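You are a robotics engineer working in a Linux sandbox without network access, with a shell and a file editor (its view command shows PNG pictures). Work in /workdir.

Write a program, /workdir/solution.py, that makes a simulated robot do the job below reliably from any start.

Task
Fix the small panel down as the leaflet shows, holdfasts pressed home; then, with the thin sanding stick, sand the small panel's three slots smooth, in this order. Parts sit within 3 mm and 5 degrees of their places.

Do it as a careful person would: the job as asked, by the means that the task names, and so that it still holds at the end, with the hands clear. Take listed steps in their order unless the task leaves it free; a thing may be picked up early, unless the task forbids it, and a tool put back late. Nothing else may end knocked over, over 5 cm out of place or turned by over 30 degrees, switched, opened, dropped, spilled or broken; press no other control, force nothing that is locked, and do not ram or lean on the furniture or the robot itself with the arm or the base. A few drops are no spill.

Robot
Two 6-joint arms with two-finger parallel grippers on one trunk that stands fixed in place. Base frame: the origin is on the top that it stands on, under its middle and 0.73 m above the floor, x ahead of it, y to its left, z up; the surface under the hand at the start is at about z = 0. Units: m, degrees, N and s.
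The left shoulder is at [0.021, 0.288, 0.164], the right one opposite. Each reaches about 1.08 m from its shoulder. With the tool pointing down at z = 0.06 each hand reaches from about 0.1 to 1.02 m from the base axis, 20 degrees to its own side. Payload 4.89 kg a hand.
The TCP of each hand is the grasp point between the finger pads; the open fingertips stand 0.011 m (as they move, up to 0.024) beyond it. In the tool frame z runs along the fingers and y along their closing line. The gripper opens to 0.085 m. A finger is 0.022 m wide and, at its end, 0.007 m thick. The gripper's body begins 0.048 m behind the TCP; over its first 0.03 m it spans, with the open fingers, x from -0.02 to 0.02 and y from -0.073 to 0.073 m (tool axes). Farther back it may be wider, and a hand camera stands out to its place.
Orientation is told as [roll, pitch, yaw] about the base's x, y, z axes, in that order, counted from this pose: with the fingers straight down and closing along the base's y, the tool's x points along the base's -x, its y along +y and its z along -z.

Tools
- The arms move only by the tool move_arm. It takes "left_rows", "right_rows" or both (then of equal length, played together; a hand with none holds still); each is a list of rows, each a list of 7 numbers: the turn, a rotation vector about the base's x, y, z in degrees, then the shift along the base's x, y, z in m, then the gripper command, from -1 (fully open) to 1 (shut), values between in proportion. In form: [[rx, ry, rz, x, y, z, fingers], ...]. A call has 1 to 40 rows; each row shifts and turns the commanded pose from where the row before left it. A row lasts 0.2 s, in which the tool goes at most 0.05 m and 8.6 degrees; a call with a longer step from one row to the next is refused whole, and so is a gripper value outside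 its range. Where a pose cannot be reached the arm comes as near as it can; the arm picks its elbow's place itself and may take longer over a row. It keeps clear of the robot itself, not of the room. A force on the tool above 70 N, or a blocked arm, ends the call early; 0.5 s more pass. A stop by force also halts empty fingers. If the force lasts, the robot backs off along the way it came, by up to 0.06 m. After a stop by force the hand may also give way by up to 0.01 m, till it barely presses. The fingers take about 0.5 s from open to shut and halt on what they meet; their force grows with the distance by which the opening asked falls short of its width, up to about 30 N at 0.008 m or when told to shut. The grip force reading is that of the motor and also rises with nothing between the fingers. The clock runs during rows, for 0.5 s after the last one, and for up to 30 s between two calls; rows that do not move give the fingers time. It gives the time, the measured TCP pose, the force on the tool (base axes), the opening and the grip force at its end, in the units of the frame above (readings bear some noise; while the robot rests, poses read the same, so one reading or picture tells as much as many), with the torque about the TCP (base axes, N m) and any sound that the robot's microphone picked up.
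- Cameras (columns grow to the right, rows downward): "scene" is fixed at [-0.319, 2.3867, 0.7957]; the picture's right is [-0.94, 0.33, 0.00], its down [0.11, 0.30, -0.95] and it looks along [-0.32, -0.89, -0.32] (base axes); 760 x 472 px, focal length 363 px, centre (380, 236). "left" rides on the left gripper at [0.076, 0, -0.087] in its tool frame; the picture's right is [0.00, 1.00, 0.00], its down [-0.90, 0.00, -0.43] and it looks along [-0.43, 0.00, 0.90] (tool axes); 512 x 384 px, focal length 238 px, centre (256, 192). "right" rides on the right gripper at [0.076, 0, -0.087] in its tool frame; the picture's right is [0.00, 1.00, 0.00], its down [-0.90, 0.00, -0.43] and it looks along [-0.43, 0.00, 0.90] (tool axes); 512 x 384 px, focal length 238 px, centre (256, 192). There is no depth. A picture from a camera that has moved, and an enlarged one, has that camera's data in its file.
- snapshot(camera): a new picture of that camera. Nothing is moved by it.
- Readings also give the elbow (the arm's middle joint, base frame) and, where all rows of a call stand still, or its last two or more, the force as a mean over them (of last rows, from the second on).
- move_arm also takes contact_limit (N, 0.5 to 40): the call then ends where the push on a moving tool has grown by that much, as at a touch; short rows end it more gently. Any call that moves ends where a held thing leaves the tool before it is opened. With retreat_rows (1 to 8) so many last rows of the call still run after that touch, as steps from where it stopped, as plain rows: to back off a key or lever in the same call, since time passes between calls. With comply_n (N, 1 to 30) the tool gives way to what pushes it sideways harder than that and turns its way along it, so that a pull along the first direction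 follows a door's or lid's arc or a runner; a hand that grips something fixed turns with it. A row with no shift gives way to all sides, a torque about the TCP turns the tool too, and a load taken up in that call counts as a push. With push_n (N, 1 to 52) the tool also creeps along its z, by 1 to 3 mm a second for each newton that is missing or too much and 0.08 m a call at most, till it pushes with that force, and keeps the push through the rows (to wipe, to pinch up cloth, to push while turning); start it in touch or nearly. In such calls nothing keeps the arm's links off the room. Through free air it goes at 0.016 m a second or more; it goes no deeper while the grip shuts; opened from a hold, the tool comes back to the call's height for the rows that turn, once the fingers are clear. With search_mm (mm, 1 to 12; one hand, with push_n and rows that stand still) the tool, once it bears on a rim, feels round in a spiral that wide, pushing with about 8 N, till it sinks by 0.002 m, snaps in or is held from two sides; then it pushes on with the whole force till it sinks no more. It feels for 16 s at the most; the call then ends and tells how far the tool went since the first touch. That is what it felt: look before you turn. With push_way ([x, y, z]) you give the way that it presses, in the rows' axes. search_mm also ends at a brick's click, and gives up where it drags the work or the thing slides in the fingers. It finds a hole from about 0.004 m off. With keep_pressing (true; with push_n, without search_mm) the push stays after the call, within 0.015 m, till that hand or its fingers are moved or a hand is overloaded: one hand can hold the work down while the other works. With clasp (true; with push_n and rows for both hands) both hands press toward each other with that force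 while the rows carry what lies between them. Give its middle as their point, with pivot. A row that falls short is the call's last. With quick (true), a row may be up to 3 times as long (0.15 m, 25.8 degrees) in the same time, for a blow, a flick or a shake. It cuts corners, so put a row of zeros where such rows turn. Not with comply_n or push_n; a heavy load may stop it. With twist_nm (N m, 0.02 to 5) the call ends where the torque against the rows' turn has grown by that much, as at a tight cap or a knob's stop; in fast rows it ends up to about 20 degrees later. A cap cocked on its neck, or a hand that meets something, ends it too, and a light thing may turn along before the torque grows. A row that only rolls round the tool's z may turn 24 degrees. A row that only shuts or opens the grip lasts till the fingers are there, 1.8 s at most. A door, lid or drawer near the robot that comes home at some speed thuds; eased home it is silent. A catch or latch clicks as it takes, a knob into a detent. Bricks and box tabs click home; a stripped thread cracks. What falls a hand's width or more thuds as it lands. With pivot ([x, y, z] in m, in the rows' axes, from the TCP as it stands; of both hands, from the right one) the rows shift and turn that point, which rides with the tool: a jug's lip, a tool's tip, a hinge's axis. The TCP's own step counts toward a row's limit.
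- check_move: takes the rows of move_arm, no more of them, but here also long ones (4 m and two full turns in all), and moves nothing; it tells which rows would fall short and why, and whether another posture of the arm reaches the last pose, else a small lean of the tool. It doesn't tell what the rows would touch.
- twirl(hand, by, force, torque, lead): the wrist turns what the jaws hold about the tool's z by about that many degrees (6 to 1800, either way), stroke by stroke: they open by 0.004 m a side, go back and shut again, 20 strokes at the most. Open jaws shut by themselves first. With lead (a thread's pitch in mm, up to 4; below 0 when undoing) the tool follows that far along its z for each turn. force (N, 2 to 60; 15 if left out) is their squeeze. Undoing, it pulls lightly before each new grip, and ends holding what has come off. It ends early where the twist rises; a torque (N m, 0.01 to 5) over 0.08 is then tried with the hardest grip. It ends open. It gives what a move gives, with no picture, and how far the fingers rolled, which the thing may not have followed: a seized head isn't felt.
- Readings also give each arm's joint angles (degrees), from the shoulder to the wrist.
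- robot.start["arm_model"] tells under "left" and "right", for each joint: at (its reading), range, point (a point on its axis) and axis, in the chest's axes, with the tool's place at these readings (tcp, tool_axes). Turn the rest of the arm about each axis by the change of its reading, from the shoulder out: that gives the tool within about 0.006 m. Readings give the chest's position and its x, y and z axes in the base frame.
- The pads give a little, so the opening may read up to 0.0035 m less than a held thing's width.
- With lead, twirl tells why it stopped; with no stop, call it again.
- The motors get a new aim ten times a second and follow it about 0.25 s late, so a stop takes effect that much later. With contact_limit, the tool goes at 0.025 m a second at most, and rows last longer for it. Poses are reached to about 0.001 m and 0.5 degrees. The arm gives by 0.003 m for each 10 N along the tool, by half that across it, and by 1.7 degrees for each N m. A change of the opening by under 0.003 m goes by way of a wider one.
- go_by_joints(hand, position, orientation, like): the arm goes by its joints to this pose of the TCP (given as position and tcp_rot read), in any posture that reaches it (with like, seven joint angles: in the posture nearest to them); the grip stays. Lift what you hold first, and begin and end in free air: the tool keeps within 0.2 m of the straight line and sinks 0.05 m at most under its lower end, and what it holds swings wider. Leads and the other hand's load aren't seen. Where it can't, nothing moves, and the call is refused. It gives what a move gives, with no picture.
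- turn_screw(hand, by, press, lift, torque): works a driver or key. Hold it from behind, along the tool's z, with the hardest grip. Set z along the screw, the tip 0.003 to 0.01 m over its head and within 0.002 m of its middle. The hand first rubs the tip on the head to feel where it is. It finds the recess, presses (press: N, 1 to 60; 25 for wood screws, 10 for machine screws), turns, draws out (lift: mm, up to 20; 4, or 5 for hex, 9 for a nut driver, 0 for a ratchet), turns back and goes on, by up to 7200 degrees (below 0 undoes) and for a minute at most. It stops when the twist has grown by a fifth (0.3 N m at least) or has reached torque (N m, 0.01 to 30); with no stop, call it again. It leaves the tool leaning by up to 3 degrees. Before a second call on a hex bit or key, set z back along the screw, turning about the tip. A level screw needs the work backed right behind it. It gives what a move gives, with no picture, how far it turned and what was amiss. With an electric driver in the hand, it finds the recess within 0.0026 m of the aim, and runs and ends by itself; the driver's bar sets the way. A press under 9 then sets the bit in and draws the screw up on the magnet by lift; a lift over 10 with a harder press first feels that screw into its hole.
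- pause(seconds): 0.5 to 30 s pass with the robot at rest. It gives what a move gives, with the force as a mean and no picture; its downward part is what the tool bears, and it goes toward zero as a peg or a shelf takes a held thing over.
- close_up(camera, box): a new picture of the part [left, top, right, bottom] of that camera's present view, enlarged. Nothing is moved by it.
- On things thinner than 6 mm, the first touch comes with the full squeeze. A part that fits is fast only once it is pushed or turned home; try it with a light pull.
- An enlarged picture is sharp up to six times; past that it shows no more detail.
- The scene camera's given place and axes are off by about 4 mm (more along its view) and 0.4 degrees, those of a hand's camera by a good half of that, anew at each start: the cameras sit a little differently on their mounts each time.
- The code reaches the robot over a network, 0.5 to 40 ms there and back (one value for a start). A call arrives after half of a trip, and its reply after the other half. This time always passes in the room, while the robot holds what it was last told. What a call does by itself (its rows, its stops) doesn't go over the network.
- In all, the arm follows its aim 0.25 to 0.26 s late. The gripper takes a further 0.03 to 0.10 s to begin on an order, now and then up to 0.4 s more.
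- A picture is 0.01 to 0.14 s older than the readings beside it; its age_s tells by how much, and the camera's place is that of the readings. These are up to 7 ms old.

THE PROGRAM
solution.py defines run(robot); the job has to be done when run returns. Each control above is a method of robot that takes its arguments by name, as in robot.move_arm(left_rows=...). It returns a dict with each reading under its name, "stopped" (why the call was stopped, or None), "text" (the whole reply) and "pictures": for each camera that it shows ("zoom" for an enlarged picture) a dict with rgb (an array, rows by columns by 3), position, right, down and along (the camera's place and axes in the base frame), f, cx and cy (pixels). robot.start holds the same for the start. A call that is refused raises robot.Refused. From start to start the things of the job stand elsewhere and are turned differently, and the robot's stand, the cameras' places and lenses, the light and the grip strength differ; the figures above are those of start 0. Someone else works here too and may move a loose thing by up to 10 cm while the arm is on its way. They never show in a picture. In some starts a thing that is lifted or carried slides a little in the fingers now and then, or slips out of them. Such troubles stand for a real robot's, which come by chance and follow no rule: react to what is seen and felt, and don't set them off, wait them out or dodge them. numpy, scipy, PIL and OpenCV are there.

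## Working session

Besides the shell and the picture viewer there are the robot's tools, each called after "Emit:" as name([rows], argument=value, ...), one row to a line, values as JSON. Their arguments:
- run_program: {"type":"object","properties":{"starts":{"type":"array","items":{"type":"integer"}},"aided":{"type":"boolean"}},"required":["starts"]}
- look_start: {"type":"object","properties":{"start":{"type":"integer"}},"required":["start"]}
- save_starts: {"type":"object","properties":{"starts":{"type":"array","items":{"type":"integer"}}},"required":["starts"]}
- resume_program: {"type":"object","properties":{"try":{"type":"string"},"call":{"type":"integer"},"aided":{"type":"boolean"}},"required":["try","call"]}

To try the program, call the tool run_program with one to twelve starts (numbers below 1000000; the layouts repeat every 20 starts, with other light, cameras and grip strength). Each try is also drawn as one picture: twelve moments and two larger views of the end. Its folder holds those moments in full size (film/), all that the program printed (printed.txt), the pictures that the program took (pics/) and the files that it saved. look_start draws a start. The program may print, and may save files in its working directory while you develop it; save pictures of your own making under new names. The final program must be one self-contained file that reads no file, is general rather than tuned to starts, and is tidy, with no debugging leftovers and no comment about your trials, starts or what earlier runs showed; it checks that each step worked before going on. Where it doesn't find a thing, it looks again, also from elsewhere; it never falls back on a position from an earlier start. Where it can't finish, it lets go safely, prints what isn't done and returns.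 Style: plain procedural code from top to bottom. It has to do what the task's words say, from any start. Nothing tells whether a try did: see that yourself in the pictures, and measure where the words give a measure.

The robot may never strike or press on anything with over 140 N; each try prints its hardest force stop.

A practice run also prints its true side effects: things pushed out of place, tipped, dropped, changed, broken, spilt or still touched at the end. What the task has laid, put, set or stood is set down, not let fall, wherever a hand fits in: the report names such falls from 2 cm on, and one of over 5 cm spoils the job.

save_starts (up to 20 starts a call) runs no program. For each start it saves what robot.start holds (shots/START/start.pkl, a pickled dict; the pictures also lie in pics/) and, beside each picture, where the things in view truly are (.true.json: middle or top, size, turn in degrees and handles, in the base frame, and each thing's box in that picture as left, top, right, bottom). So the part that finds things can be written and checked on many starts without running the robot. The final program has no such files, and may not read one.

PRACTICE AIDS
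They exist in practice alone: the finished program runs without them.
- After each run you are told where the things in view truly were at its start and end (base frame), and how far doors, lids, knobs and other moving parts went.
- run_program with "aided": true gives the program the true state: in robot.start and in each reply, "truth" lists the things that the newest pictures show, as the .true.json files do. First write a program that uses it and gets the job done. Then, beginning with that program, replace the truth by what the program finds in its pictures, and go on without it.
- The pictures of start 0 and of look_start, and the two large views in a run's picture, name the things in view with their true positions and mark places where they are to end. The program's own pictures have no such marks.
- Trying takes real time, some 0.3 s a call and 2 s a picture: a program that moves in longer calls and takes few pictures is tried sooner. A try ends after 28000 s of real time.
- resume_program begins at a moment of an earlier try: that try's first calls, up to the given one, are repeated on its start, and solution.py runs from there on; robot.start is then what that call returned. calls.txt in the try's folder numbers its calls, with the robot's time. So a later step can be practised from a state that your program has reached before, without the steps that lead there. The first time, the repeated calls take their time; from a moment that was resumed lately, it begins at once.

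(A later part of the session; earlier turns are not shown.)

```bash
cd /workdir && sed -n 1200,1580p solution.py
```

```text
def hover_over(pose):
    return pose @ shift(z=-HOVER)


def lifted(name, pose):
    """The first lift of a thing. It is slight for a block on the bare bench, which may lie under the robot's shoulder.
    A block or panel that leans is lifted till its low end is above where its high end was."""
    kind = kind_of(name)
    if kind == "block" and pose[2, 3] < 0.005:
        return shift(z=0.01)
    lean = np.ptp(apply(pose, SKIN[kind])[:, 2]) - np.ptp(SKIN[kind][:, 2])
    return shift(z=LIFT[kind] + max(lean, 0) * (kind not in HEAD_GRASP))


def room_to_work(hand, name, pose, grasp, opening):
    """The room that an arm has to grip a thing of this pose, to get there and to lift it, with the other arm parked."""
    other = np.vstack(arm_balls(OTHER[hand], parking(OTHER[hand]), OPEN)[:2])
    room, there = np.inf, pose @ grasp
    for tool, load in ((there, None), (there @ shift(z=-HOVER / 3), None), (hover_over(there), None),
                       (lifted(name, pose) @ there, (name, inverse(grasp)))):
        if room > 0:
            room = min(room, clearance(hand, tool, opening, S["things"] if load else [name], load, other))
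    return room


def failures_near(tool):
    """How often gripping or letting go has gone wrong at about this tool pose."""
    return sum(np.less(apart(tool, failed), (0.015, 12)).all() for failed in S["failed poses"])


def best_grasp(names, targets=(None,)):
    """The roomiest way to take one of the things so that the hand can also bring it to one of the targets:
    its score, and name, hand, grasp, opening and target (None if there is no way)."""
    best, best_score = None, -1.0
    options = [(awkward, name, grasp, opening) for name in names for grasp, opening, awkward in grasps(name)]
    for awkward, name, grasp, opening in sorted(options, key=lambda option: option[0]):
        if 0.02 - 0.004 * awkward < best_score:
            break
        kind, pose = kind_of(name), S["things"][name] @ grasp
        if from_the_side(kind, grasp):
            if pose[2, 2] > 0.1 or opening > WIDTH[kind] and not fits_round(kind, grasp, opening):
                continue
            awkward += 2 * (not can_pass(kind, grasp))
        awkward += 3 * failures_near(pose)
        for hand in HANDS if 0.02 - 0.004 * awkward > best_score else ():
            room_here = room_to_work(hand, name, S["things"][name], grasp, opening)
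            for target in () if room_here < 0.003 else (None,) if from_the_side(kind, grasp) else targets:
                room = room_here if target is None else min(room_here, room_to_work(hand, name, target, grasp, opening))
                reach = np.linalg.norm(pose[:3, 3] - S["shoulder"][hand])
                strain = abs(wrist_roll(hand, pose)) / 1e5 + reach / 400 + max(reach - 0.68, 0) / 16
                score = min(room, 0.02) - 0.004 * awkward - strain
                if room > 0.003 and score > best_score:
                    best, best_score = (name, hand, grasp, opening, target), score
    return best_score, best


# ---------------------------------------------------------------- taking and setting down

IN_HAND = (0.5, 6, 0.5, 0.008, 0.0005, 0.005)
BY_THE_SIDE = (5, 6, 0.7, 0.008, 0.0007, 0.004)
BY_THE_HEAD = (0.7, 6, 5, 0.005, 0.0005, 0.005)


def picture_of(hand, name):
    return look(hand, corners(name, S["things"][name], 0.02))


def check_place(name, pictures):
    """Measures a thing anew near where it was seen before."""
    known = S["things"][name]
    pose, share = refit(name, known, pictures)
    if name == "stick":  # its four sides look nearly alike
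        pose = min((pose @ turn(z=angle) for angle in range(0, 360, 90)), key=lambda turned: apart(turned, known)[1])
    if share < 0.8 * SOUGHT[kind_of(name)][1]:
        S["doubted"].add(name)
        raise Trouble(f"the {kind_of(name)} is not where it was")
    S["things"][name] = pose
    return pose


def has_slipped(hand):
    return grip_width(hand) < 0.65 * WIDTH[kind_of(S["load"][hand][0])]


def check_grip(hand):
    if has_slipped(hand):
        raise Trouble(f"the {kind_of(S['load'][hand][0])} has slipped out of the fingers")


def hold(hand, name, pose):
    """Notes that a hand holds a thing of this pose. The pads set a thin thing's axis midway between them,
    and the stick's flat sides along them."""
    held = inverse(tool_pose(hand)) @ pose
    if kind_of(name) in HEAD_GRASP:
        along = unit(held[:3, 2] * [1, 0, 1])
        sides = [s * way for s in (-1, 1) for way in (np.array([0, 1, 0]), np.cross([0, 1, 0], along))]
        across = max(sides, key=held[:3, 0].dot) if name == "stick" else unit(np.cross(held[:3, 1], along))
        held[:3] = np.column_stack([across, np.cross(along, across), along, held[:3, 3] * [1, 0, 1]])
    S["load"][hand] = name, held
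    S["things"].pop(name, None)
    S["fast"].discard(name)


def squeeze(hand, name, pose):
    """Shuts the fingers on a thing that has this pose, and checks that they hold it."""
    width = BLOCK_WIDTH[top_face(pose)] if kind_of(name) == "block" else WIDTH[kind_of(name)]
    if not -0.005 < set_opening(hand, 0.0) - width < 0.0045:
        raise Trouble(f"the fingers did not get hold of the {kind_of(name)}")
    hold(hand, name, pose)


def measure_load(hand, give=IN_HAND):
    """Measures how a thing sits in the fingers: with the hand's own camera, a thin one with both cameras."""
    check_grip(hand)
    name, pose = S["load"][hand][0], load_pose(hand)
    pictures, pivot = [look(hand)], tool_pose(hand) @ shift(z=0.015)
    if kind_of(name) in HEAD_GRASP:
        pictures.append(look(OTHER[hand], corners(name, pose, 0.015)))
    fitted, share = fit(name, pose, pictures, give, pivot=pivot)
    for swing in (10, -10, 20, -20) if share < 0.65 else ():
        other = fit(name, pivot @ turn(y=swing) @ inverse(pivot) @ pose, pictures, give, pivot=pivot)
        fitted, share = other if other[1] > share + 0.1 else (fitted, share)
    if share < 0.35:
        raise Trouble(f"the {kind_of(name)} does not sit in the fingers as it should")
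    hold(hand, name, fitted)


def grip(name, hand, grasp, opening):
    """Goes over a thing, measures it from close by and grips it. Tells whether there was still room for that."""
    kind = kind_of(name)
    park(OTHER[hand])
    S["opening"][hand] = OPEN
    hover = hover_over(S["things"][name] @ grasp)
    pictures = []
    if kind in HEAD_GRASP:
        lookout = max((shift(z=0.05) @ hover @ shift(y=side) for side in (-0.06, 0.06)),
                      key=lambda pose: clearance(hand, pose, OPEN))
        travel(hand, lookout)
        pictures.append(picture_of(hand, name))
    travel(hand, hover)
    goal = check_place(name, pictures + [picture_of(hand, name)]) @ grasp
    if room_to_work(hand, name, S["things"][name], grasp, opening) < 0:
        return False
    set_opening(hand, opening)
    settle(hand, hover_over(goal))
    deeper = 0.0065 * from_the_side(kind, grasp)  # a thin thing is gripped as deep as the fingers can go
    if guarded(hand, goal @ shift(z=deeper), 4.0) > max(deeper + 0.001, 0.0035):
        raise Trouble(f"the fingers touched something on their way to the {kind}")
    settle(hand, tool_pose(hand) @ shift(z=-0.0012) if S["now"]["stopped"] else goal @ shift(z=deeper))
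    share = fit(name, S["things"][name], [look(hand)], (1, 1, 3, 0.004, 0.004, 0.001), 0.004)[1]
    if share < 0.45:
        raise Trouble(f"the {kind} is not between the fingers")
    (squeeze if opening > WIDTH[kind] else hold)(hand, name, S["things"][name])
    S["stick taken"] |= kind == "stick"
    return True


def on_the_bench(x, y):
    return 0.12 < x < 0.6 and abs(y - S["things"]["board"][1, 3]) < 0.52


def in_easy_reach(x, y):
    """Whether a place is far enough from trunk and shoulders to be reached from above."""
    return x > 0.19 and np.hypot(x - 0.06, abs(y) - 0.42) > 0.29


def first_free(hand, ways):
    """The first of these ways, each a list of tool poses, that leaves hand and load no less room than they have."""
    start, other = shift(z=0.0015) @ tool_pose(hand), robot_balls(OTHER[hand])

    def room(tool):
        return clearance(hand, tool, grip_width(hand), load=S["load"][hand], other=other)

    least = min(room(start) - 0.002, 0.006)
    for stops in ways:
        if all(room(tool) > least for a, b in zip([start] + stops, stops) for tool in line(a, b, 0.006)):
            return stops
    release(hand, grip_width(hand) + 0.01)
    raise Trouble("there is no way out for the gripped thing")


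def slide_clear(hand, pressing):
    """Slides a thing, gripped or only pressed on, to where there is more room round its middle, and lets go."""
    (name, held), start = S["load"][hand], shift(z=0.0015) @ tool_pose(hand)
    options = []
    for distance, bearing, angle in itertools.product((0.02, 0.04, 0.07, 0.1, 0.14), np.arange(12) * np.pi / 6,
                                                      (0,) if pressing else (0, -25, 25)):
        goal = (shift(*start[:3, 3] + [distance * np.cos(bearing), distance * np.sin(bearing), 0])
                @ turn(z=angle) @ shift(*-start[:3, 3]) @ start)
        middle = apply(goal @ held, (0, 0, BALANCE[kind_of(name)]))
        if on_the_bench(*middle[:2]) and in_easy_reach(*middle[:2]):
            headroom = room_around(chain(middle, middle + [0, 0, 0.25], np.linspace(0, 0.06, 6), 6), ())
            options.append((min(headroom, 0.05) - distance / 6 - abs(angle) / 5000, [goal]))
    goal = first_free(hand, [way for _, way in sorted(options, key=lambda option: -option[0])])[0]
    if pressing:
        play(hand, [tool_pose(hand)] * 5 + line(tool_pose(hand), shift(z=-0.0015) @ goal, 0.005),
             push_n=5, push_way=[0, 0, -1])
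    else:
        guarded(hand, goal, 5.0)
        guarded(hand, shift(z=-tool_pose(hand)[2, 3]) @ tool_pose(hand), 4.0, 0.003)
    release(hand, grip_width(hand) + 0.012 * (not pressing))


def draw_out(hand):
    """Draws a thin thing out from under or between others, as far as is needed to lift it."""
    start, along = shift(z=0.0015) @ tool_pose(hand), load_pose(hand)[:3, 2]
    ways = [along, -along] + [np.array([np.cos(bearing), np.sin(bearing), 0.04]) for bearing in np.arange(12) * np.pi / 6]
    outs = [start] + [shift(*distance * way) @ start for distance in (0.02, 0.045, 0.075, 0.11) for way in ways]
    out = first_free(hand, [[out, shift(z=0.09) @ out] for out in outs])[0]
    if out is not start:
        guarded(hand, out, 8.0)


def take(names, targets=(None,)):
    """Lifts one of these things, in a grip that serves for one of the targets. Gives hand, opening and target."""
    for _ in range(4):
        choice = best_grasp(names, targets)[1]
        if not choice:
            break
        name, hand, grasp, opening, target = choice
        kind = kind_of(name)
        S["failed poses"].append(S["things"][name] @ grasp)  # until it has worked
        if not grip(name, hand, grasp, opening):
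            continue
        if opening < WIDTH[kind] or off_balance(kind, grasp):
            slide_clear(hand, opening < WIDTH[kind])
            continue
        if kind in HEAD_GRASP:
            draw_out(hand)
        straight(hand, lifted(name, load_pose(hand)) @ tool_pose(hand))
        check_grip(hand)
        S["failed poses"].pop()
        if kind not in HEAD_GRASP:
            measure_load(hand)
        return hand, opening, target
    raise Trouble(f"there is no way to grip the {kind_of(names[0])}")


def release(hand, opening):
    """Opens the fingers and draws the hand back along them."""
    if S["load"][hand]:
        S["things"][S["load"][hand][0]] = load_pose(hand)
    S["load"][hand] = None
    set_opening(hand, opening)
    straight(hand, hover_over(tool_pose(hand)))


def carry(hand, pose):
    travel(hand, pose @ inverse(S["load"][hand][1]))


def line_up(hand, pose):
    settle(hand, pose @ inverse(S["load"][hand][1]))


def height_over(hand, target):
    return load_pose(hand)[2, 3] - target[2, 3]


def lower(hand, target, height, limit=10.0):
    """Lets the load down onto its seat from some height above. Tells how far above it the load stays."""
    line_up(hand, shift(z=height) @ target)
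    guarded(hand, shift(z=-height - 0.009) @ tool_pose(hand), limit)
    check_grip(hand)
    return height_over(hand, target)


def let_into_hole(hand, target, height):
    """Lets a hanging load down into its hole from some height above its seat, and tells whether it went in.
    If its tip meets the rim, the hand feels for the hole at places further and further round about."""
    if lower(hand, target, height, 4.0) < 0.01:
        return True
    rim = height_over(hand, target)
    for k in range(1, 32):
        straight(hand, shift(z=rim + 0.004 - height_over(hand, target)) @ tool_pose(hand))
        radius, angle = 0.0006 * np.sqrt(k), GOLDEN_ANGLE * k
        line_up(hand, shift(radius * np.cos(angle), radius * np.sin(angle), rim + 0.003) @ target)
        guarded(hand, shift(z=-0.008) @ tool_pose(hand), 4.0, 0.001)
        check_grip(hand)
        if height_over(hand, target) < rim - 0.003:
            guarded(hand, shift(z=-height_over(hand, target) - 0.009) @ tool_pose(hand), 8.0, 0.003)
            break
    return height_over(hand, target) < 0.01


def free_spot(hand):
    """The nearest pose at which the hand can lay its load on bare bench, with room all round. None if there is none."""
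    name, held = S["load"][hand]
    kind, pose = kind_of(name), load_pose(hand)
    if kind == "panel":
        rests = [np.eye(4)]
    elif kind == "block":
        rests = [turn(x=TURNING_UP[top_face(DOWN @ held)])]
    elif by_the_head(hand):
        rests = [turn(y=70) @ turn(z=angle) for angle in (0, 180)]
    else:
        rests = [turn(x=90) @ turn(z=angle) for angle in range(0, 360, 180 if kind == "holdfast" else 90)]
        rests = [min(rests, key=lambda rest: (rest @ inverse(held))[2, 2])]
    opening = grip_width(hand) + 0.016
    points = np.vstack([SKIN[kind], apply(inverse(held) @ shift(z=0.006), gripper_balls(opening)[:, :3])])
    rests = [shift(z=-apply(rest, points)[:, 2].min()) @ rest for rest in rests]
    options = []
    for x, y, angle, rest in itertools.product(np.arange(0.16, 0.51, 0.04), np.arange(-0.48, 0.49, 0.04),
                                               range(0, 360, 30), rests):
        spot = shift(x, y) @ turn(z=angle) @ rest
        middle, wrist = apply(spot, SKIN[kind].mean(0)), apply(spot @ inverse(held), (0, 0, -WRIST - HOVER))
        if on_the_bench(*middle[:2]) and wrist[0] > 0.05:
            options.append((apart(pose, spot) @ np.array([1, 0.001]), in_easy_reach(*middle[:2]), spot))
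    options.sort(key=lambda option: option[0])
    for wanted, easy in ((0.06, True), (0.035, True), (0.015, True), (0.015, False)):
        for spot in (option[2] for option in options if option[1] == easy):
            shadow = balls_at(apply(spot, SKIN[kind]) * [1, 1, 0] + [0, 0, 0.01])
            if (all(room_around(shadow[::step], ()) > wanted for step in (11, 1)) and not failures_near(spot @ inverse(held))
                    and room_to_work(hand, name, shift(z=0.008) @ spot, inverse(held), opening) > wanted / 4):
                return spot
    return None


def lay_down(hand):
    """Sets the load down on bare bench, if possible where it is in reach of the hands later too, and lets go of it."""
    name = S["load"][hand][0]
    spot = as_if(S["things"] | parts_to_be(), free_spot, hand)
    spot = free_spot(hand) if spot is None else spot
    if spot is None:
        raise Trouble(f"there is no room to lay the {kind_of(name)} down")
    park(OTHER[hand])
    S["failed poses"].append(spot @ inverse(S["load"][hand][1]))  # until it has worked
    height = LIFT[kind_of(name)] + 0.008
    carry(hand, shift(z=height) @ spot)
    guarded(hand, shift(z=-height - 0.01) @ tool_pose(hand))
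    check_grip(hand)
    release(hand, grip_width(hand) + 0.016)
    S["failed poses"].pop()
    S["laid down"].add(name)


# ---------------------------------------------------------------- from hand to hand

def by_the_head(hand):
    return S["load"][hand][1][2, 2] < -0.9


def meeting_place(giver):
    """A pose for the load at which the other hand can take it by its head: near, low and over bare bench."""
    kind, grasp, taker = kind_of(S["load"][giver][0]), inverse(S["load"][giver][1]), OTHER[giver]
    options = []
    for x, y, z, lean, spin in itertools.product((0.28, 0.35, 0.42), np.arange(-0.3, 0.31, 0.1), (0.15, 0.2, 0.26),
                                                 (0, 25, 50), range(0, 360, 30)):
        pose = shift(x, y, z) @ turn(x=-lean * SIDE[taker]) @ turn(z=spin) @ shift(z=-BALANCE[kind])
        giving = pose @ grasp
        if giving[1, 2] * SIDE[giver] < -0.3 and giving[2, 2] < 0.05:
            rolls = (wrist_roll(giver, giving), wrist_roll(taker, pose @ HEAD_GRASP[kind]),
                     wrist_roll(giver, tool_pose(giver)))
            bare = min(room_around(np.array([[x, y, 0.02, 0]]), ()), 0.07)
            effort = (abs(rolls[0] - rolls[2]) + abs(rolls[1])) / 3000 + abs(giving[0, 2]) / 20 + abs(lean - 25) / 1000
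            options.append((z + effort + apart(giving, tool_pose(giver))[0] / 10 - 2 * bare, pose))
    for _, pose in sorted(options, key=lambda option: option[0]):
        ways = {giver: (pose @ grasp, WIDTH[kind]), taker: (pose @ HEAD_GRASP[kind], HEAD_OPENING)}
        balls = {hand: np.vstack(arm_balls(hand, *ways[hand])[:2]) for hand in HANDS}
        if all(clearance(hand, hover_over(ways[hand][0]), OPEN, other=balls[OTHER[hand]]) > 0.02
               and clearance(hand, *ways[hand], other=balls[OTHER[hand]][len(gripper_balls(OPEN)):]) > 0.015
               and clearance(hand, *ways[hand], load=S["load"][hand], other=MAST) > 0.03 for hand in HANDS):
            return pose
    raise Trouble(f"there is no place to pass the {kind} from hand to hand")


def hand_over(giver):
    """Passes the load to the other hand, which takes it by its head. Gives that hand."""
    taker, name = OTHER[giver], S["load"][giver][0]
    kind = kind_of(name)
    carry(giver, meeting_place(giver))
    travel(taker, hover_over(load_pose(giver) @ HEAD_GRASP[kind]))
    measure_load(giver, BY_THE_SIDE)
    goal = load_pose(giver) @ HEAD_GRASP[kind]
    set_opening(taker, HEAD_OPENING)
    settle(taker, hover_over(goal))
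    if guarded(taker, goal, 4.0) > 0.004:
        straight(taker, hover_over(goal))
        raise Trouble(f"the fingers touched something on their way to the {kind}'s head")
    settle(taker, goal)
```

```bash
cd /workdir && sed -n 1580,1960p solution.py
```

```text
    settle(taker, goal)
    squeeze(taker, name, load_pose(giver))
    S["load"][giver] = None
    release(giver, 0.05)
    set_opening(giver, OPEN)
    measure_load(taker, BY_THE_HEAD)
    park(giver)
    return taker


def take_by_the_head(names, targets=(None,)):
    """Takes up one of these holdfasts, or the stick, so that it hangs from the fingers. Gives the hand."""
    for _ in range(3):
        hand = take(names, targets)[0]
        name, held = S["load"][hand]
        if by_the_head(hand):
            return hand
        if can_pass(kind_of(name), inverse(held)):
            return hand_over(hand)
        lay_down(hand)
    raise Trouble(f"the {kind_of(names[0])} cannot be passed from hand to hand")


def watch_load(hand):
    """Brings the other hand's camera to the side of a hanging load."""
    watch(OTHER[hand], S["load"][hand][0], apply(load_pose(hand), [[0, 0, 0], [0, 0, 0.08]]), side_views(OTHER[hand]))


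# ---------------------------------------------------------------- fixing the panel down

def move_aside(names):
    """Puts one of these things on a roomy part of the bench."""
    lay_down(take(names)[0])


def turn_up(names):
    """Turns one of these toppled blocks by a quarter, and looks how it has come to lie."""
    move_aside(names)
    survey()


def in_the_way(name, kind):
    """Whether a thing lies where a part of this kind has to come down."""
    points = apply(S["things"][name], SKIN[kind_of(name)])
    return over_board(name) and any(depth_outside(kind, apply(inverse(seat), points) * [1, 1, 0]).min() < 0.012
                                    for seat in free_seats(kind))


def hemmed_in(name, least):
    """Whether a holdfast that can be gripped now will be much harder to grip once the panel lies on its blocks."""
    staying = {other: pose for other, pose in S["things"].items() if other in (name, "stick") or kind_of(other) not in WIDTH}
    later = as_if(staying | parts_to_be(), best_grasp, [name])[0]
    return name not in S["laid down"] and later < 0.004 and best_grasp([name])[0] > max(later + 0.004, least)


def set_part(kind):
    """Puts a block on its pins, or the panel on the blocks."""
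    names = [name for name in loose(kind) if over_board(name)] or loose(kind)
    if sum(over_board(name) for name in names) > 1 or not best_grasp(names, free_seats(kind))[1]:
        return move_aside(names)
    hand, opening, target = take(names, free_seats(kind))
    name = S["load"][hand][0]
    carry(hand, shift(z=0.045) @ target)
    for _ in range(3):
        measure_load(hand)
        if lower(hand, target, 0.028) < 0.017:
            play(hand, [tool_pose(hand)], rest=6, push_n=15, push_way=[0, 0, -1])
        if height_over(hand, target) < 0.005:
            break
        straight(hand, shift(z=0.04 - height_over(hand, target)) @ tool_pose(hand))
    else:
        raise Trouble(f"the {kind} does not go down onto its seat")
    release(hand, opening)
    S["things"][name] = target
    set_opening(hand, OPEN)
    check_place(name, [picture_of(hand, name)])
    if not in_place(name):
        raise Trouble(f"the {kind} does not sit in its place")


def stand_in_hole(hand, target):
    """Lets a holdfast that hangs over its hole down till its pad lies on the panel, and lets go."""
    name = S["load"][hand][0]
    for _ in range(3):
        straight(hand, shift(z=0.035 - height_over(hand, target)) @ tool_pose(hand))
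        measure_load(hand, BY_THE_HEAD)
        line_up(hand, shift(z=0.03) @ target)
        measure_load(hand, BY_THE_HEAD)
        if let_into_hole(hand, target, 0.028):
            release(hand, HEAD_OPENING)
            S["things"][name] = target
            return
    raise Trouble("the holdfast does not go into its hole")


def press_home(hand, pose):
    """Presses on a holdfast's head with the shut fingertips, and lifts them off again at once."""
    top = shift(*apply(pose, (0, 0, SHANK_LENGTH + fingertip(0)))) @ turn(z=heading(pose)) @ DOWN
    set_opening(hand, 0.0)
    settle(hand, shift(z=0.012) @ top)
    if abs(guarded(hand, shift(z=-0.008) @ top, 4.0) - 0.008) > 0.005:
        raise Trouble("the fingertips did not meet the holdfast's head")
    play(hand, [tool_pose(hand)], rest=9, push_n=30)
    play(hand, line(tool_pose(hand), shift(z=0.023) @ tool_pose(hand), 0.012), rest=2)


def holds_fast(hand, name):
    """Tries a holdfast with a light pull. If it comes up, it stays in the hand."""
    pose = S["things"][name]
    set_opening(hand, HEAD_OPENING)
    if guarded(hand, pose @ HEAD_GRASP["holdfast"]) > 0.004:
        raise Trouble("the fingers touched something on their way to the holdfast's head")
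    squeeze(hand, name, pose)
    if guarded(hand, shift(z=0.007) @ tool_pose(hand), 6.0) < 0.004:
        return False
    release(hand, HEAD_OPENING)
    S["things"][name] = pose
    return True


def fasten(name, hand=None):
    """Presses home a holdfast that stands in its hole. One that stands askew is first set right."""
    seat = min(seats("holdfast"), key=lambda pose: apart(pose, S["things"][name])[0])
    if not hand:
        hand = max(HANDS, key=lambda either: SIDE[either] * (inverse(work_frame()) @ seat)[1, 3])
        park(OTHER[hand])
        travel(hand, hover_over(seat @ HEAD_GRASP["holdfast"]))
        watch(OTHER[hand], name, apply(seat, [[0, 0, 0.03], [0, 0, 0.11]]), side_views(OTHER[hand]))
    for _ in range(3):
        pose = check_place(name, [picture_of(either, name) for either in HANDS])
        square = in_place(name) and apart(pose, seat)[1] < 2.5
        if square:
            press_home(hand, pose)
        if holds_fast(hand, name):
            break
        stand_in_hole(hand, seat)
    else:
        raise Trouble("the holdfast does not hold fast")
    if not square:
        press_home(hand, pose)
        release(hand, HEAD_OPENING)
    check_place(name, [picture_of(either, name) for either in HANDS])
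    if not in_place(name):
        raise Trouble("the holdfast does not sit in its place")
    S["fast"].add(name)


def set_holdfast():
    """Takes a holdfast up, stands it in its hole with the pad on the panel, and presses it home."""
    hand = take_by_the_head([name for name in loose("holdfast") if over_board(name)] or loose("holdfast"))
    name = S["load"][hand][0]
    target = max(free_seats("holdfast"), key=lambda pose: SIDE[hand] * pose[1, 3])
    carry(hand, shift(z=0.085) @ target)
    straight(hand, shift(z=-0.05) @ tool_pose(hand))
    watch_load(hand)
    stand_in_hole(hand, target)
    fasten(name, hand)


# ---------------------------------------------------------------- sanding

RUB = 4.0  # push on a wall, N
STROKE = (-0.041, -0.007)  # lowest and highest place of the stick's tip, from the panel's underside
WANDER = 0.036  # how far the stick goes towards each end of a slot
MOST_INSPECTIONS = 3


def panel_frame():
    """The panel's pose, turned so that its axes run like the board's."""
    pose = S["things"]["panel"]
    return pose if pose[:3, 0] @ work_frame()[:3, 0] > 0 else pose @ turn(z=180)


def rub_wall(hand, slot, side):
    """Rubs a wall with strokes along the stick, wandering from end to end and dwelling at the ends."""
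    panel = panel_frame()
    push = {"push_n": RUB, "push_way": [*map(float, side * panel[:3, 1])]}
    for passes, way in enumerate((1, -1, 1)):
        here = apply(inverse(panel) @ load_pose(hand), (0, 0, 0.04)) - (0, 0, 0.04)
        across = here[1] if passes else slot + side * (SLOT_HALF_WIDTH - PAPER_RADIUS)
        heights = np.resize([STROKE[0], np.mean(STROKE), STROKE[1], np.mean(STROKE)], 40)
        places = [(-way * WANDER * np.cos(angle), across, z) for angle, z in zip(np.linspace(0, np.pi, 40), heights)]
        poses = [shift(*panel[:3, :3] @ (place - here)) @ tool_pose(hand) for place in places]
        if not passes:
            straight(hand, poses[0])
            play(hand, [tool_pose(hand)], rest=5, **push)
            poses = [shift(*difference(poses[0], tool_pose(hand))[1]) @ pose for pose in poses]
        stopped = play(hand, poses, **push)["stopped"]
        check_grip(hand)
        beyond = side * (apply(inverse(panel) @ load_pose(hand), (0, 0, 0.04))[1] - slot)
        if stopped or not 0 < beyond < 0.014:
            raise Trouble(f"the stick did not run along the wall: {stopped or 'it was not felt where it should be'}")


def put_stick_back(hand):
    """Stands the stick in its hole in the tool stand."""
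    park(OTHER[hand])
    homes = [stick_home(S["things"]["stand"]) @ turn(z=angle) for angle in (0, 180, 90, 270)]
    rooms = [min(room_to_work(hand, "stick", home, inverse(S["load"][hand][1]), HEAD_OPENING), 0.02) for home in homes]
    spin = inverse(homes[0]) @ homes[np.argmax(rooms)]
    carry(hand, shift(z=0.075) @ homes[0] @ spin)
    watch_load(hand)
    for _ in range(3):
        home = stick_home(check_place("stand", [picture_of(either, "stand") for either in HANDS])) @ spin
        measure_load(hand, BY_THE_HEAD)
        line_up(hand, shift(z=0.048) @ home)
        measure_load(hand, BY_THE_HEAD)
        if let_into_hole(hand, home, 0.048):
            break
        straight(hand, shift(z=0.075 - height_over(hand, home)) @ tool_pose(hand))
    else:
        raise Trouble("the stick does not go into its stand")
    release(hand, HEAD_OPENING)
    S["things"]["stick"] = home
    check_place("stick", [picture_of(either, "stick") for either in HANDS])


def stick_at_home():
    stick, stand = (S["things"].get(name) for name in ("stick", "stand"))
    return stick is not None and stand is not None and apart(stick, stick_home(stand))[0] < 0.006 and upright(stick, 6)


def sand():
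    """Takes the stick, sands the walls that are rough, and puts the stick back."""
    ways = [panel_frame() @ shift(z=PANEL_HEIGHT + 0.018) @ turn(z=angle) for angle in (0, 180)]
    hand = take_by_the_head(["stick"], ways)
    grasp = inverse(S["load"][hand][1])
    way = max(ways, key=lambda pose: min(room_to_work(hand, "stick", pose, grasp, 0.015), 0.03)
              - abs(wrist_roll(hand, pose @ grasp)) / 1e5)
    watching = False
    for slot in sorted({slot for slot, _ in S["rough"]}, key=lambda slot: SIDE[hand] * slot):
        above = shift(*(slot * panel_frame()[:3, 1])) @ way
        inside = shift(z=STROKE[0] - PANEL_HEIGHT - 0.018) @ above
        if watching:
            straight(hand, above @ inverse(S["load"][hand][1]))
        else:
            carry(hand, above)
            watch_load(hand)
            watching = True
        measure_load(hand, BY_THE_HEAD)
        line_up(hand, above)
        if guarded(hand, inside @ inverse(S["load"][hand][1]), 4.0) > 0.004:
            raise Trouble("the stick did not go into the slot")
        for side in (-1, 1):
            if (slot, side) in S["rough"]:
                rub_wall(hand, slot, side)
                S["rough"].remove((slot, side))
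        straight(hand, inside @ inverse(S["load"][hand][1]))
        straight(hand, above @ inverse(S["load"][hand][1]))
    put_stick_back(hand)


def fibres(picture, slot, side):
    """The share of a wall that raised fibres cover. They show as small light specks."""
    xs, zs = np.meshgrid(np.arange(-0.045, 0.045, 0.00025), np.arange(0, PANEL_HEIGHT, 0.00025))
    wall = apply(panel_frame(), np.dstack([xs, np.full_like(xs, slot + side * SLOT_HALF_WIDTH), zs]))
    brightness = cv2.GaussianBlur(sample(picture["log"], project(picture, wall)).mean(2), (0, 0), 1)
    specks = cv2.morphologyEx(brightness, cv2.MORPH_TOPHAT, np.ones((11, 11))) > 0.15
    return specks[(abs(xs) < 0.04) & (abs(zs - PANEL_HEIGHT / 2) < 0.0065)].mean()


def inspect():
    """Looks at all six walls from close by and notes those that are still rough."""
    rough = []
    for hand in HANDS:
        side = -SIDE[hand]
        park(OTHER[hand])
        walls = {slot: apply(panel_frame(), box((-0.05, 0.05), (slot + side * SLOT_HALF_WIDTH,), (0, PANEL_HEIGHT)))
                 for slot in SLOTS}
        watch(hand, "panel", apply(panel_frame(), [[0, slot, PANEL_HEIGHT + 0.003] for slot in SLOTS]),
              [(distance, 90 * SIDE[hand] + yaw, 35) for distance in (0.3, 0.36, 0.44) for yaw in (0, -15, 15)])
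        check_place("panel", [picture_of(hand, "panel")])
        shares = {slot: fibres(look(hand, walls[slot]), slot, side) for slot in SLOTS}
        rough += [(slot, side) for slot in SLOTS if shares[slot] > 0.002]
    S["rough"], S["inspected"] = rough, not rough
    S["inspections"] += 1


# ---------------------------------------------------------------- the job

MOST_TROUBLES, MOST_REPEATS = 30, 7  # the job is given up after so many troubles, or so many alike in a row


def next_step():
    """The step that is due, given where things are: function and arguments. None when the job is done."""
    fallen = [name for name in named("block") if top_face(S["things"][name])]
    if fallen:
        return turn_up, fallen
    for kind in ("block", "panel"):
        if loose(kind):
            others = [name for other in WIDTH if other != kind for name in (loose if other == "block" else named)(other)]
            first = ([name for name in others if in_the_way(name, kind)]
                     or [name for name in loose("holdfast") if hemmed_in(name, 0.004 if kind == "block" else -1)])
            return (move_aside, first) if first else (set_part, kind)
    for name in named("holdfast"):
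        if in_place(name) and name not in S["fast"]:
            return fasten, name
    if loose("holdfast"):
        return (set_holdfast,)
    if S["inspections"] == MOST_INSPECTIONS:
        return None
    if S["rough"] or not stick_at_home():
        return (sand,)
    return None if S["inspected"] else (inspect,)


def free_hands():
    """Takes both hands up and away from what they are near, and sets down what they hold."""
    for hand in HANDS:
        if S["load"][hand] and has_slipped(hand):
            S["load"][hand] = None
        if not S["load"][hand]:
            if tool_pose(hand)[2, 3] < 0.26:
                set_opening(hand, min(max(grip_width(hand) + 0.01, 0.025), OPEN))
                back = hover_over(tool_pose(hand))
                guarded(hand, back if within_reach(hand, [back]) else shift(z=HOVER) @ tool_pose(hand), 15.0)
            set_opening(hand, OPEN)
    for hand in HANDS:
        if S["load"][hand]:
            if clearance(hand, tool_pose(hand), grip_width(hand), load=S["load"][hand], other=MAST) < 0.01:
                guarded(hand, shift(z=0.07) @ tool_pose(hand), 15.0)
            lay_down(hand)


def work():
    """Does step after step until the job is done."""
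    for _ in range(25):
        step = next_step()
        if not step:
            return
        step[0](*step[1:])
    raise Trouble("the steps do not lead to the end")


def give_up():
    """Leaves both hands empty and clear, as far as they can get."""
    for hand in HANDS:
        with suppress(Trouble):
            free_hands()
        with suppress(Trouble):
            if S["load"][hand]:
                guarded(hand, shift(z=-tool_pose(hand)[2, 3]) @ tool_pose(hand))
                release(hand, grip_width(hand) + 0.016)
            park(hand)


def not_done():
    """The parts of the job that are not done, in words."""
    parts = {"putting the blocks on their pins": sum(map(in_place, named("block"))) == 2,
             "laying the panel on the blocks": any(map(in_place, named("panel"))),
             "pressing both holdfasts home": len(S["fast"]) == 2,
             "sanding the slots smooth": S["inspected"],
             "putting the stick back": not S["stick taken"] or stick_at_home()}
    return [words for words, done in parts.items() if not done]


def run(robot):
    begin(robot)
    troubles = []
    while len(troubles) < MOST_TROUBLES and troubles[-MOST_REPEATS:] != (troubles[-1:] or [""]) * MOST_REPEATS:
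        try:
            free_hands()
            survey()
            work()
            for hand in HANDS:
                park(hand)
            break
        except Trouble as why:
            print(f"Trying again, because {why}.")
            troubles.append(str(why))
    else:
        give_up()
    if not_done():
        print("Not done: " + ", ".join(not_done()) + ".")
    else:
        print("The panel is fixed down, its slots are smooth and the stick is back in its stand.")
```

```bash
cd /workdir && ls runs | tail -30; d=$(ls -d runs/031*315*); ls $d; sed -n 95,125p $d/calls.txt; cat $d/printed.txt; cat build.sh; cat lv.sh; cat dev/rec.py | head -80
```

```text
029_start218
029_start219
029_start220
029_start221
029_start222
029_start223
030_start304
030_start305
030_start306
030_start307
030_start308
030_start309
030_start310
030_start311
030_start312
030_start316
030_start317
030_start318
031_start300
031_start301
031_start302
031_start303
031_start305127
031_start313
031_start314
031_start315
031_start319
031_start48211
031_start612905
031_start907352
calls.txt
film
film.png
pics
printed.txt
solution.py
95 164.6 s move_arm
96 165.7 s move_arm
97 165.7 s snapshot
98 167.2 s move_arm
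99 167.3 s check_move
100 168.4 s move_arm
101 168.4 s snapshot
102 170.6 s check_move
103 175.9 s move_arm
104 175.9 s snapshot
105 176.0 s check_move
106 177.1 s move_arm
107 178.2 s move_arm
108 178.2 s check_move
109 180.4 s move_arm
110 182.3 s move_arm
111 184.8 s move_arm
112 184.8 s check_move
113 187.3 s move_arm
114 188.8 s move_arm
115 188.8 s close_up
116 189.5 s check_move
117 194.5 s move_arm
118 194.6 s check_move
119 198.2 s move_arm
120 198.2 s close_up
121 198.2 s check_move
122 199.7 s move_arm
123 199.8 s close_up
124 201.9 s move_arm
125 203.0 s move_arm
The panel is fixed down, its slots are smooth and the stick is back in its stand.
#!/bin/bash
# usage: build.sh [dev tail files...]   (no tails: final program, log lines stripped)
cd /workdir; cat src/*.py > core.py
if [ $# -eq 0 ]; then grep -v '^ *log(' core.py > solution.py; else cat core.py "$@" > solution.py; fi
echo 'log = lambda *a: None' >> core.py
python3 -c "import solution"
#!/bin/bash
# lv.sh run_start from [to] [all]: log view without plain moves
f=$(ls -d /workdir/runs/$1* | head -1)/dev.txt
awk -F'[][]' -v a=$2 -v b=${3:-99999} '{if ($0 ~ /^\[[0-9]+\]/) n=$2} n>=a && n<=b' $f | if [ -z "$4" ]; then grep -v "guess\|\] travel\|confirm\|\] things" | grep -v "^.[0-9]*.  *\(left\|right\) [0-9]* {.*} .*w [0-9.]* *$"; else cat; fi | sed 's/array//g;s/np.float64//g;s/; the commanded pose[^'"'"']*//;s/the force on the tool changed by as much as was asked/contact/;s/  */ /g;s/[()]//g' | cut -c1-220


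import pickle as _pk, time as _time, traceback as _tb
class _Rec:
    def __init__(s, robot):
        s.r = robot; s.start = robot.start; s.Refused = robot.Refused; s.f = open('log.pkl', 'wb'); s.n = 0
        s.put('start', {}, robot.start)
    def put(s, name, a, r):
        r = dict(r) if isinstance(r, dict) else r
        if isinstance(r, dict) and r.get('pictures'):
            r['pictures'] = {k: dict(v, rgb=cv2.imencode('.png', v['rgb'])[1]) for k, v in r['pictures'].items()}
        if name in ('snapshot', 'close_up') and isinstance(r, dict): r['S'] = {k: v for k, v in S.items() if k not in ('robot', 'now')}
        _pk.dump((name, a, r), s.f); s.f.flush()
    def __getattr__(s, name):
        def f(**a):
            s.n += 1
            try: r = getattr(s.r, name)(**a)
            except s.r.Refused as e:
                s.put(name, a, 'REFUSED ' + str(e)); raise
            s.put(name, a, r); return r
        return f
_logf = []
def log(*a):
    if not _logf: _logf.append(open('dev.txt', 'w'))
    np.set_printoptions(precision=4, suppress=True, linewidth=200)
    print('[%s]' % getattr(S.get('robot'), 'n', ''), *a, file=_logf[0], flush=True)
_run = run
def run(robot):
    try: _run(_Rec(robot))
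    except Exception:
        log(_tb.format_exc()); print('CRASH', _tb.format_exc()[-300:])
```

```bash
cd /workdir && d=$(ls -d runs/031*314*); cat $d/printed.txt; ls $d/film | head -30; wc -l $d/calls.txt
```

```text
Trying again, because the fingers touched something on their way to the block.
The panel is fixed down, its slots are smooth and the stick is back in its stand.
00_0s.png
01_24s.png
02_55s.png
03_120s.png
04_159s.png
05_200s.png
06_261s.png
07_326s.png
08_402s.png
09_566s.png
10_709s.png
11_866s.png
535 runs/031_start314/calls.txt
```

```bash
cd /workdir && cat > solution.py <<'E'
def run(robot):
    s = robot.start
    print(s.get("stopped"))
    print(s.get("text"))
E
```

```text
(no output)
```

Emit:
resume_program(try="031_start315", call=111)

```text
start 315: the program ran to its end; ended at 184 s after 0 calls; force stops 0; side effects: none; picture: runs/032_start315/film.png
truly, at the start (base frame, m): bearer block middle [0.292, -0.15, 0.032], turned -60.0 degrees; bearer block middle [0.123, -0.278, 0.032], turned -92.0 degrees; small panel middle [0.344, 0.464, 0.01], turned 156.0 degrees; holdfast middle [0.453, 0.073, 0.034], turned 73.0 degrees; holdfast middle [0.459, -0.403, 0.009], turned 68.0 degrees; thin sanding stick middle [0.522, -0.129, 0.108], turned 56.0 degrees; leaflet middle [0.663, 0.14, 0.133], turned -94.0 degrees; leaflet middle [0.644, -0.725, 0.133], turned -90.0 degrees; tool stand middle [0.498, -0.201, 0.025], turned -99.0 degrees
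truly, at the end (base frame, m): bearer block middle [0.315, 0.206, 0.057], turned 90.0 degrees; bearer block middle [0.315, -0.012, 0.057], turned -90.0 degrees; small panel middle [0.344, 0.464, 0.01], turned 156.0 degrees; holdfast middle [0.453, 0.073, 0.034], turned 73.0 degrees; thin sanding stick middle [0.522, -0.129, 0.108], turned 56.0 degrees; tool stand middle [0.498, -0.201, 0.025], turned -99.0 degrees; leaflet middle [0.663, 0.14, 0.133], turned -94.0 degrees
None
clock: 184.4
left_position: [0.3975, 0.4795, 0.4001]
left_tcp_rot: [0.0, 10.8, 0.2]
left_contact_force: [-0.1, 1.1, -0.7]
left_mean force: [0.1, 0.11, 0.03]
left_wrist_torque: [-0.01, 0.02, 0.01]
left_grip_width: 0.0851
left_finger_force: 0.0
left_joint angles: [-29.1, -16.2, 0.0, 94.1, 68.4, 95.2, -28.5]
left_elbow: [-0.0385, 0.3567, 0.571]
right_position: [0.3354, -0.0118, 0.0721]
right_tcp_rot: [0.2, 57.7, 0.4]
right_contact_force: [-0.3, -0.4, -0.3]
right_mean force: [-0.09, -0.06, -0.25]
right_wrist_torque: [0.02, 0.0, 0.02]
right_grip_width: 0.0745
right_finger_force: 0.0
right_joint angles: [28.2, 34.6, 0.0, 91.5, 71.7, 66.6, 15.8]
right_elbow: [0.2691, -0.2987, 0.5124]
right joints allow a turn about the tool's z of: [160.0, -190.0]
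chest position: [0.0001, 0.0001, 0.1641]
chest axes: [[1.0, 0.0, 0.0], [0.0, 1.0, 0.0], [0.0, 0.0, 1.0]]
```

```bash
cd /workdir && cp final_030.py solution.py; ls -d runs/032*; cat runs/032*/printed.txt
```

```text
runs/032_start315
None
clock: 184.4
left_position: [0.3975, 0.4795, 0.4001]
left_tcp_rot: [0.0, 10.8, 0.2]
left_contact_force: [-0.1, 1.1, -0.7]
left_mean force: [0.1, 0.11, 0.03]
left_wrist_torque: [-0.01, 0.02, 0.01]
left_grip_width: 0.0851
left_finger_force: 0.0
left_joint angles: [-29.1, -16.2, 0.0, 94.1, 68.4, 95.2, -28.5]
left_elbow: [-0.0385, 0.3567, 0.571]
right_position: [0.3354, -0.0118, 0.0721]
right_tcp_rot: [0.2, 57.7, 0.4]
right_contact_force: [-0.3, -0.4, -0.3]
right_mean force: [-0.09, -0.06, -0.25]
right_wrist_torque: [0.02, 0.0, 0.02]
right_grip_width: 0.0745
right_finger_force: 0.0
right_joint angles: [28.2, 34.6, 0.0, 91.5, 71.7, 66.6, 15.8]
right_elbow: [0.2691, -0.2987, 0.5124]
right joints allow a turn about the tool's z of: [160.0, -190.0]
chest position: [0.0001, 0.0001, 0.1641]
chest axes: [[1.0, 0.0, 0.0], [0.0, 1.0, 0.0], [0.0, 0.0, 1.0]]
```

```bash
cd /workdir && diff -r src src_old10 && ./build.sh dev/keep.py dev/rec.py && cat dev/keep.py && cat runs/031_start315/calls.txt | awk '{d=$2-p; p=$2; print $1,$2,$4,d}' | tail -150 | awk '$3=="move_arm"' | tr '\n' ';' | cut -c1-3000
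```

```text
import pickle
def keep(tag):
    pickle.dump({k: v for k, v in S.items() if k not in ('robot', 'now')}, open(tag + '.pkl', 'wb')); log('KEPT', tag)
369 510.6 move_arm 2.5;373 515.1 move_arm 4;375 519.6 move_arm 4.4;378 521.1 move_arm 1.5;380 523.0 move_arm 1.8;381 524.1 move_arm 1.1;382 525.2 move_arm 1.1;383 526.3 move_arm 1.1;384 527.4 move_arm 1.1;386 532.0 move_arm 4.6;387 533.0 move_arm 1;388 534.2 move_arm 1.2;389 535.3 move_arm 1.1;390 536.4 move_arm 1.1;392 538.0 move_arm 1.6;394 540.0 move_arm 1.9;396 544.5 move_arm 4.3;398 548.7 move_arm 4.2;401 550.0 move_arm 1.3;402 551.1 move_arm 1.1;403 552.2 move_arm 1.1;404 553.3 move_arm 1.1;406 557.4 move_arm 4.1;408 559.1 move_arm 1.7;409 560.9 move_arm 1.8;410 569.4 move_arm 8.5;411 577.9 move_arm 8.5;412 586.4 move_arm 8.5;414 588.7 move_arm 2.3;415 590.4 move_arm 1.7;416 599.0 move_arm 8.6;417 607.5 move_arm 8.5;418 616.0 move_arm 8.5;420 617.7 move_arm 1.7;422 620.0 move_arm 2.3;424 622.1 move_arm 2.1;427 623.4 move_arm 1.2;428 624.5 move_arm 1.1;429 625.6 move_arm 1.1;430 626.7 move_arm 1.1;432 630.8 move_arm 4.1;434 632.3 move_arm 1.5;435 634.0 move_arm 1.7;436 642.5 move_arm 8.5;437 651.0 move_arm 8.5;438 659.6 move_arm 8.6;440 661.9 move_arm 2.3;441 663.6 move_arm 1.7;442 672.1 move_arm 8.5;443 680.6 move_arm 8.5;444 689.1 move_arm 8.5;446 690.9 move_arm 1.8;448 693.2 move_arm 2.3;450 695.3 move_arm 2.1;453 696.5 move_arm 1.2;454 697.7 move_arm 1.2;455 698.8 move_arm 1.1;456 699.9 move_arm 1.1;458 704.0 move_arm 4.1;460 705.5 move_arm 1.5;461 707.2 move_arm 1.7;462 715.7 move_arm 8.5;463 724.2 move_arm 8.5;464 732.8 move_arm 8.6;466 735.1 move_arm 2.3;467 736.8 move_arm 1.7;468 745.3 move_arm 8.5;469 753.8 move_arm 8.5;470 762.3 move_arm 8.5;472 764.0 move_arm 1.6;474 766.4 move_arm 2.3;476 770.6 move_arm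 4.2;478 774.4 move_arm 3.6;480 778.8 move_arm 4.3;486 780.4 move_arm 1.3;487 781.5 move_arm 1.1;490 782.8 move_arm 1.2;491 783.9 move_arm 1.1;492 785.0 move_arm 1.1;493 786.1 move_arm 1.1;495 788.9 move_arm 2.8;496 790.4 move_arm 1.5;498 792.9 move_arm 2.5;502 796.5 move_arm 3.4;504 799.3 move_arm 2.7;510 803.4 move_arm 3.8;512 808.0 move_arm 4.5;518 812.9 move_arm 4.6;
```

Emit:
run_program(starts=[315,314,907352])

```text
start 315: the program ran to its end; ended at 790 s after 498 calls; force stops 0; side effects: none; picture: runs/033_start315/film.png
truly, at the start (base frame, m): bearer block middle [0.292, -0.15, 0.032], turned -60.0 degrees; bearer block middle [0.123, -0.278, 0.032], turned -92.0 degrees; small panel middle [0.344, 0.464, 0.01], turned 156.0 degrees; holdfast middle [0.453, 0.073, 0.034], turned 73.0 degrees; holdfast middle [0.459, -0.403, 0.009], turned 68.0 degrees; thin sanding stick middle [0.522, -0.129, 0.108], turned 56.0 degrees; leaflet middle [0.663, 0.14, 0.133], turned -94.0 degrees; leaflet middle [0.644, -0.725, 0.133], turned -90.0 degrees; tool stand middle [0.498, -0.201, 0.025], turned -99.0 degrees
truly, at the end (base frame, m): bearer block middle [0.315, 0.206, 0.057], turned 90.0 degrees; bearer block middle [0.315, -0.012, 0.057], turned -90.0 degrees; small panel middle [0.316, 0.098, 0.085], turned 90.0 degrees; holdfast middle [0.394, 0.196, 0.067], turned -90.0 degrees; holdfast middle [0.394, -0.002, 0.067], turned -90.0 degrees; thin sanding stick middle [0.522, -0.128, 0.108], turned -166.0 degrees
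The panel is fixed down, its slots are smooth and the stick is back in its stand.

start 314: the program ran to its end; ended at 804 s after 499 calls; force stops 0; side effects: none; picture: runs/033_start314/film.png
truly, at the start (base frame, m): bearer block middle [0.163, -0.148, 0.032], turned 83.0 degrees; bearer block middle [0.185, -0.249, 0.032], turned 75.0 degrees; small panel middle [0.313, 0.466, 0.01], turned 173.0 degrees; holdfast middle [0.563, -0.299, 0.009], turned 157.0 degrees; holdfast middle [0.501, -0.014, 0.009], turned -15.0 degrees; thin sanding stick middle [0.457, -0.18, 0.108], turned 56.0 degrees; leaflet middle [0.661, 0.194, 0.133], turned -91.0 degrees; leaflet middle [0.644, -0.725, 0.133], turned -90.0 degrees; tool stand middle [0.434, -0.252, 0.025], turned -99.0 degrees
truly, at the end (base frame, m): bearer block middle [0.315, -0.012, 0.057], turned -90.0 degrees; bearer block middle [0.315, 0.206, 0.057], turned 90.0 degrees; small panel middle [0.316, 0.098, 0.085], turned 90.0 degrees; holdfast middle [0.394, 0.196, 0.067], turned -90.0 degrees; holdfast middle [0.394, -0.002, 0.067], turned -89.0 degrees; thin sanding stick middle [0.457, -0.179, 0.108], turned 31.0 degrees; tool stand middle [0.434, -0.252, 0.025], turned -99.0 degrees
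The panel is fixed down, its slots are smooth and the stick is back in its stand.

start 907352: the program ran to its end; ended at 883 s after 544 calls; force stops 0; side effects: none; picture: runs/033_start907352/film.png
truly, at the start (base frame, m): bearer block middle [0.086, -0.132, 0.032], turned -122.0 degrees; bearer block middle [0.367, -0.322, 0.032], turned -170.0 degrees; small panel middle [0.326, 0.324, 0.01], turned -31.0 degrees; holdfast middle [0.228, -0.42, 0.009], turned -3.0 degrees; holdfast middle [0.396, -0.486, 0.009], turned -70.0 degrees; thin sanding stick middle [0.564, -0.23, 0.108], turned 52.0 degrees; leaflet middle [0.631, 0.106, 0.133], turned -86.0 degrees; leaflet middle [0.644, -0.825, 0.133], turned -90.0 degrees; tool stand middle [0.536, -0.3, 0.025], turned -103.0 degrees
truly, at the end (base frame, m): bearer block middle [0.315, -0.112, 0.057], turned -90.0 degrees; bearer block middle [0.315, 0.106, 0.057], turned 90.0 degrees; small panel middle [0.316, -0.002, 0.085], turned -90.0 degrees; holdfast middle [0.394, -0.102, 0.067], turned -90.0 degrees; holdfast middle [0.394, 0.096, 0.067], turned -90.0 degrees; thin sanding stick middle [0.564, -0.229, 0.108], turned -56.0 degrees; tool stand middle [0.536, -0.3, 0.025], turned -103.0 degrees
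The panel is fixed down, its slots are smooth and the stick is back in its stand.
```

```bash
cd /workdir && cp final_030.py solution.py && cmp solution.py final_030.py && echo restored && ls runs | tail -5 && for s in 315 314 907352; do echo == $s; ls runs/033_start$s; cat runs/033_start$s/printed.txt; done; cat lg.py
```

```text
restored
031_start907352
032_start315
033_start314
033_start315
033_start907352
== 315
calls.txt
dev.txt
film
film.png
log.pkl
pics
printed.txt
solution.py
The panel is fixed down, its slots are smooth and the stick is back in its stand.
== 314
calls.txt
dev.txt
film
film.png
log.pkl
pics
printed.txt
solution.py
The panel is fixed down, its slots are smooth and the stick is back in its stand.
== 907352
calls.txt
dev.txt
film
film.png
log.pkl
pics
printed.txt
solution.py
The panel is fixed down, its slots are smooth and the stick is back in its stand.
import pickle,cv2,glob,numpy as np
def load(run):
    out=[]
    with open(run+'/log.pkl','rb') as f:
        while True:
            try: n,a,r=pickle.load(f)
            except (EOFError,pickle.UnpicklingError): break
            if isinstance(r,dict) and r.get('pictures'):
                for v in r['pictures'].values(): v['rgb']=cv2.imdecode(v['rgb'],-1)
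            out.append((n,a,r))
    return out
def pics(log): return [(i,a['camera'],list(r['pictures'].values())[0]) for i,(n,a,r) in enumerate(log) if n in('snapshot','close_up') and isinstance(r,dict)]
```

```bash
cd /workdir && for r in 031 033; do awk '{d=$2-p; p=$2; printf "%s %s %.1f\n", $1,$4,d}' runs/${r}_start315/calls.txt > /tmp/c$r.txt; done; diff <(awk '{print $2, ($2=="move_arm"? sprintf("%.0f",$3):"")}' /tmp/c031.txt) <(awk '{print $2, ($2=="move_arm"? sprintf("%.0f",$3):"")}' /tmp/c033.txt) | head -150
```

```text
6c6
< move_arm 2
---
> move_arm 3
14c14
< move_arm 3
---
> move_arm 2
25c25
< move_arm 3
---
> move_arm 2
57a58,59
> move_arm 1
> move_arm 1
60a63,65
> move_arm 1
> move_arm 1
> move_arm 1
67c72
< move_arm 6
---
> move_arm 7
86d90
< check_move 
107a112,113
> move_arm 1
> move_arm 1
127,128d132
< move_arm 1
< move_arm 1
132,134d135
< move_arm 1
< move_arm 1
< move_arm 1
155c156
< move_arm 4
---
> move_arm 5
169a171,172
> move_arm 1
> move_arm 1
175c178
< move_arm 2
---
> move_arm 3
213a217,218
> move_arm 1
> move_arm 1
232,235d236
< check_move 
< move_arm 1
< move_arm 1
< move_arm 1
240a242,243
> move_arm 1
> move_arm 1
252,253d254
< move_arm 1
< move_arm 1
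281d281
< move_arm 1
285,287d284
< move_arm 1
< move_arm 1
< move_arm 1
289c286
< move_arm 1
---
> move_arm 2
306,308d302
< move_arm 1
< move_arm 1
< move_arm 1
327,328d320
< check_move 
< move_arm 1
337,344d328
< move_arm 1
< move_arm 1
< move_arm 1
< move_arm 1
< move_arm 1
< check_move 
< move_arm 3
< check_move 
358c342
< move_arm 1
---
> move_arm 2
375c359
< move_arm 4
---
> move_arm 5
386c370
< move_arm 5
---
> move_arm 4
412c396
< move_arm 8
---
> move_arm 9
416c400
< move_arm 9
---
> move_arm 8
478c462
< move_arm 4
---
> move_arm 3
487d470
< move_arm 1
491,493d473
< move_arm 1
< move_arm 1
< move_arm 1
512c492
< move_arm 4
---
> move_arm 5
```

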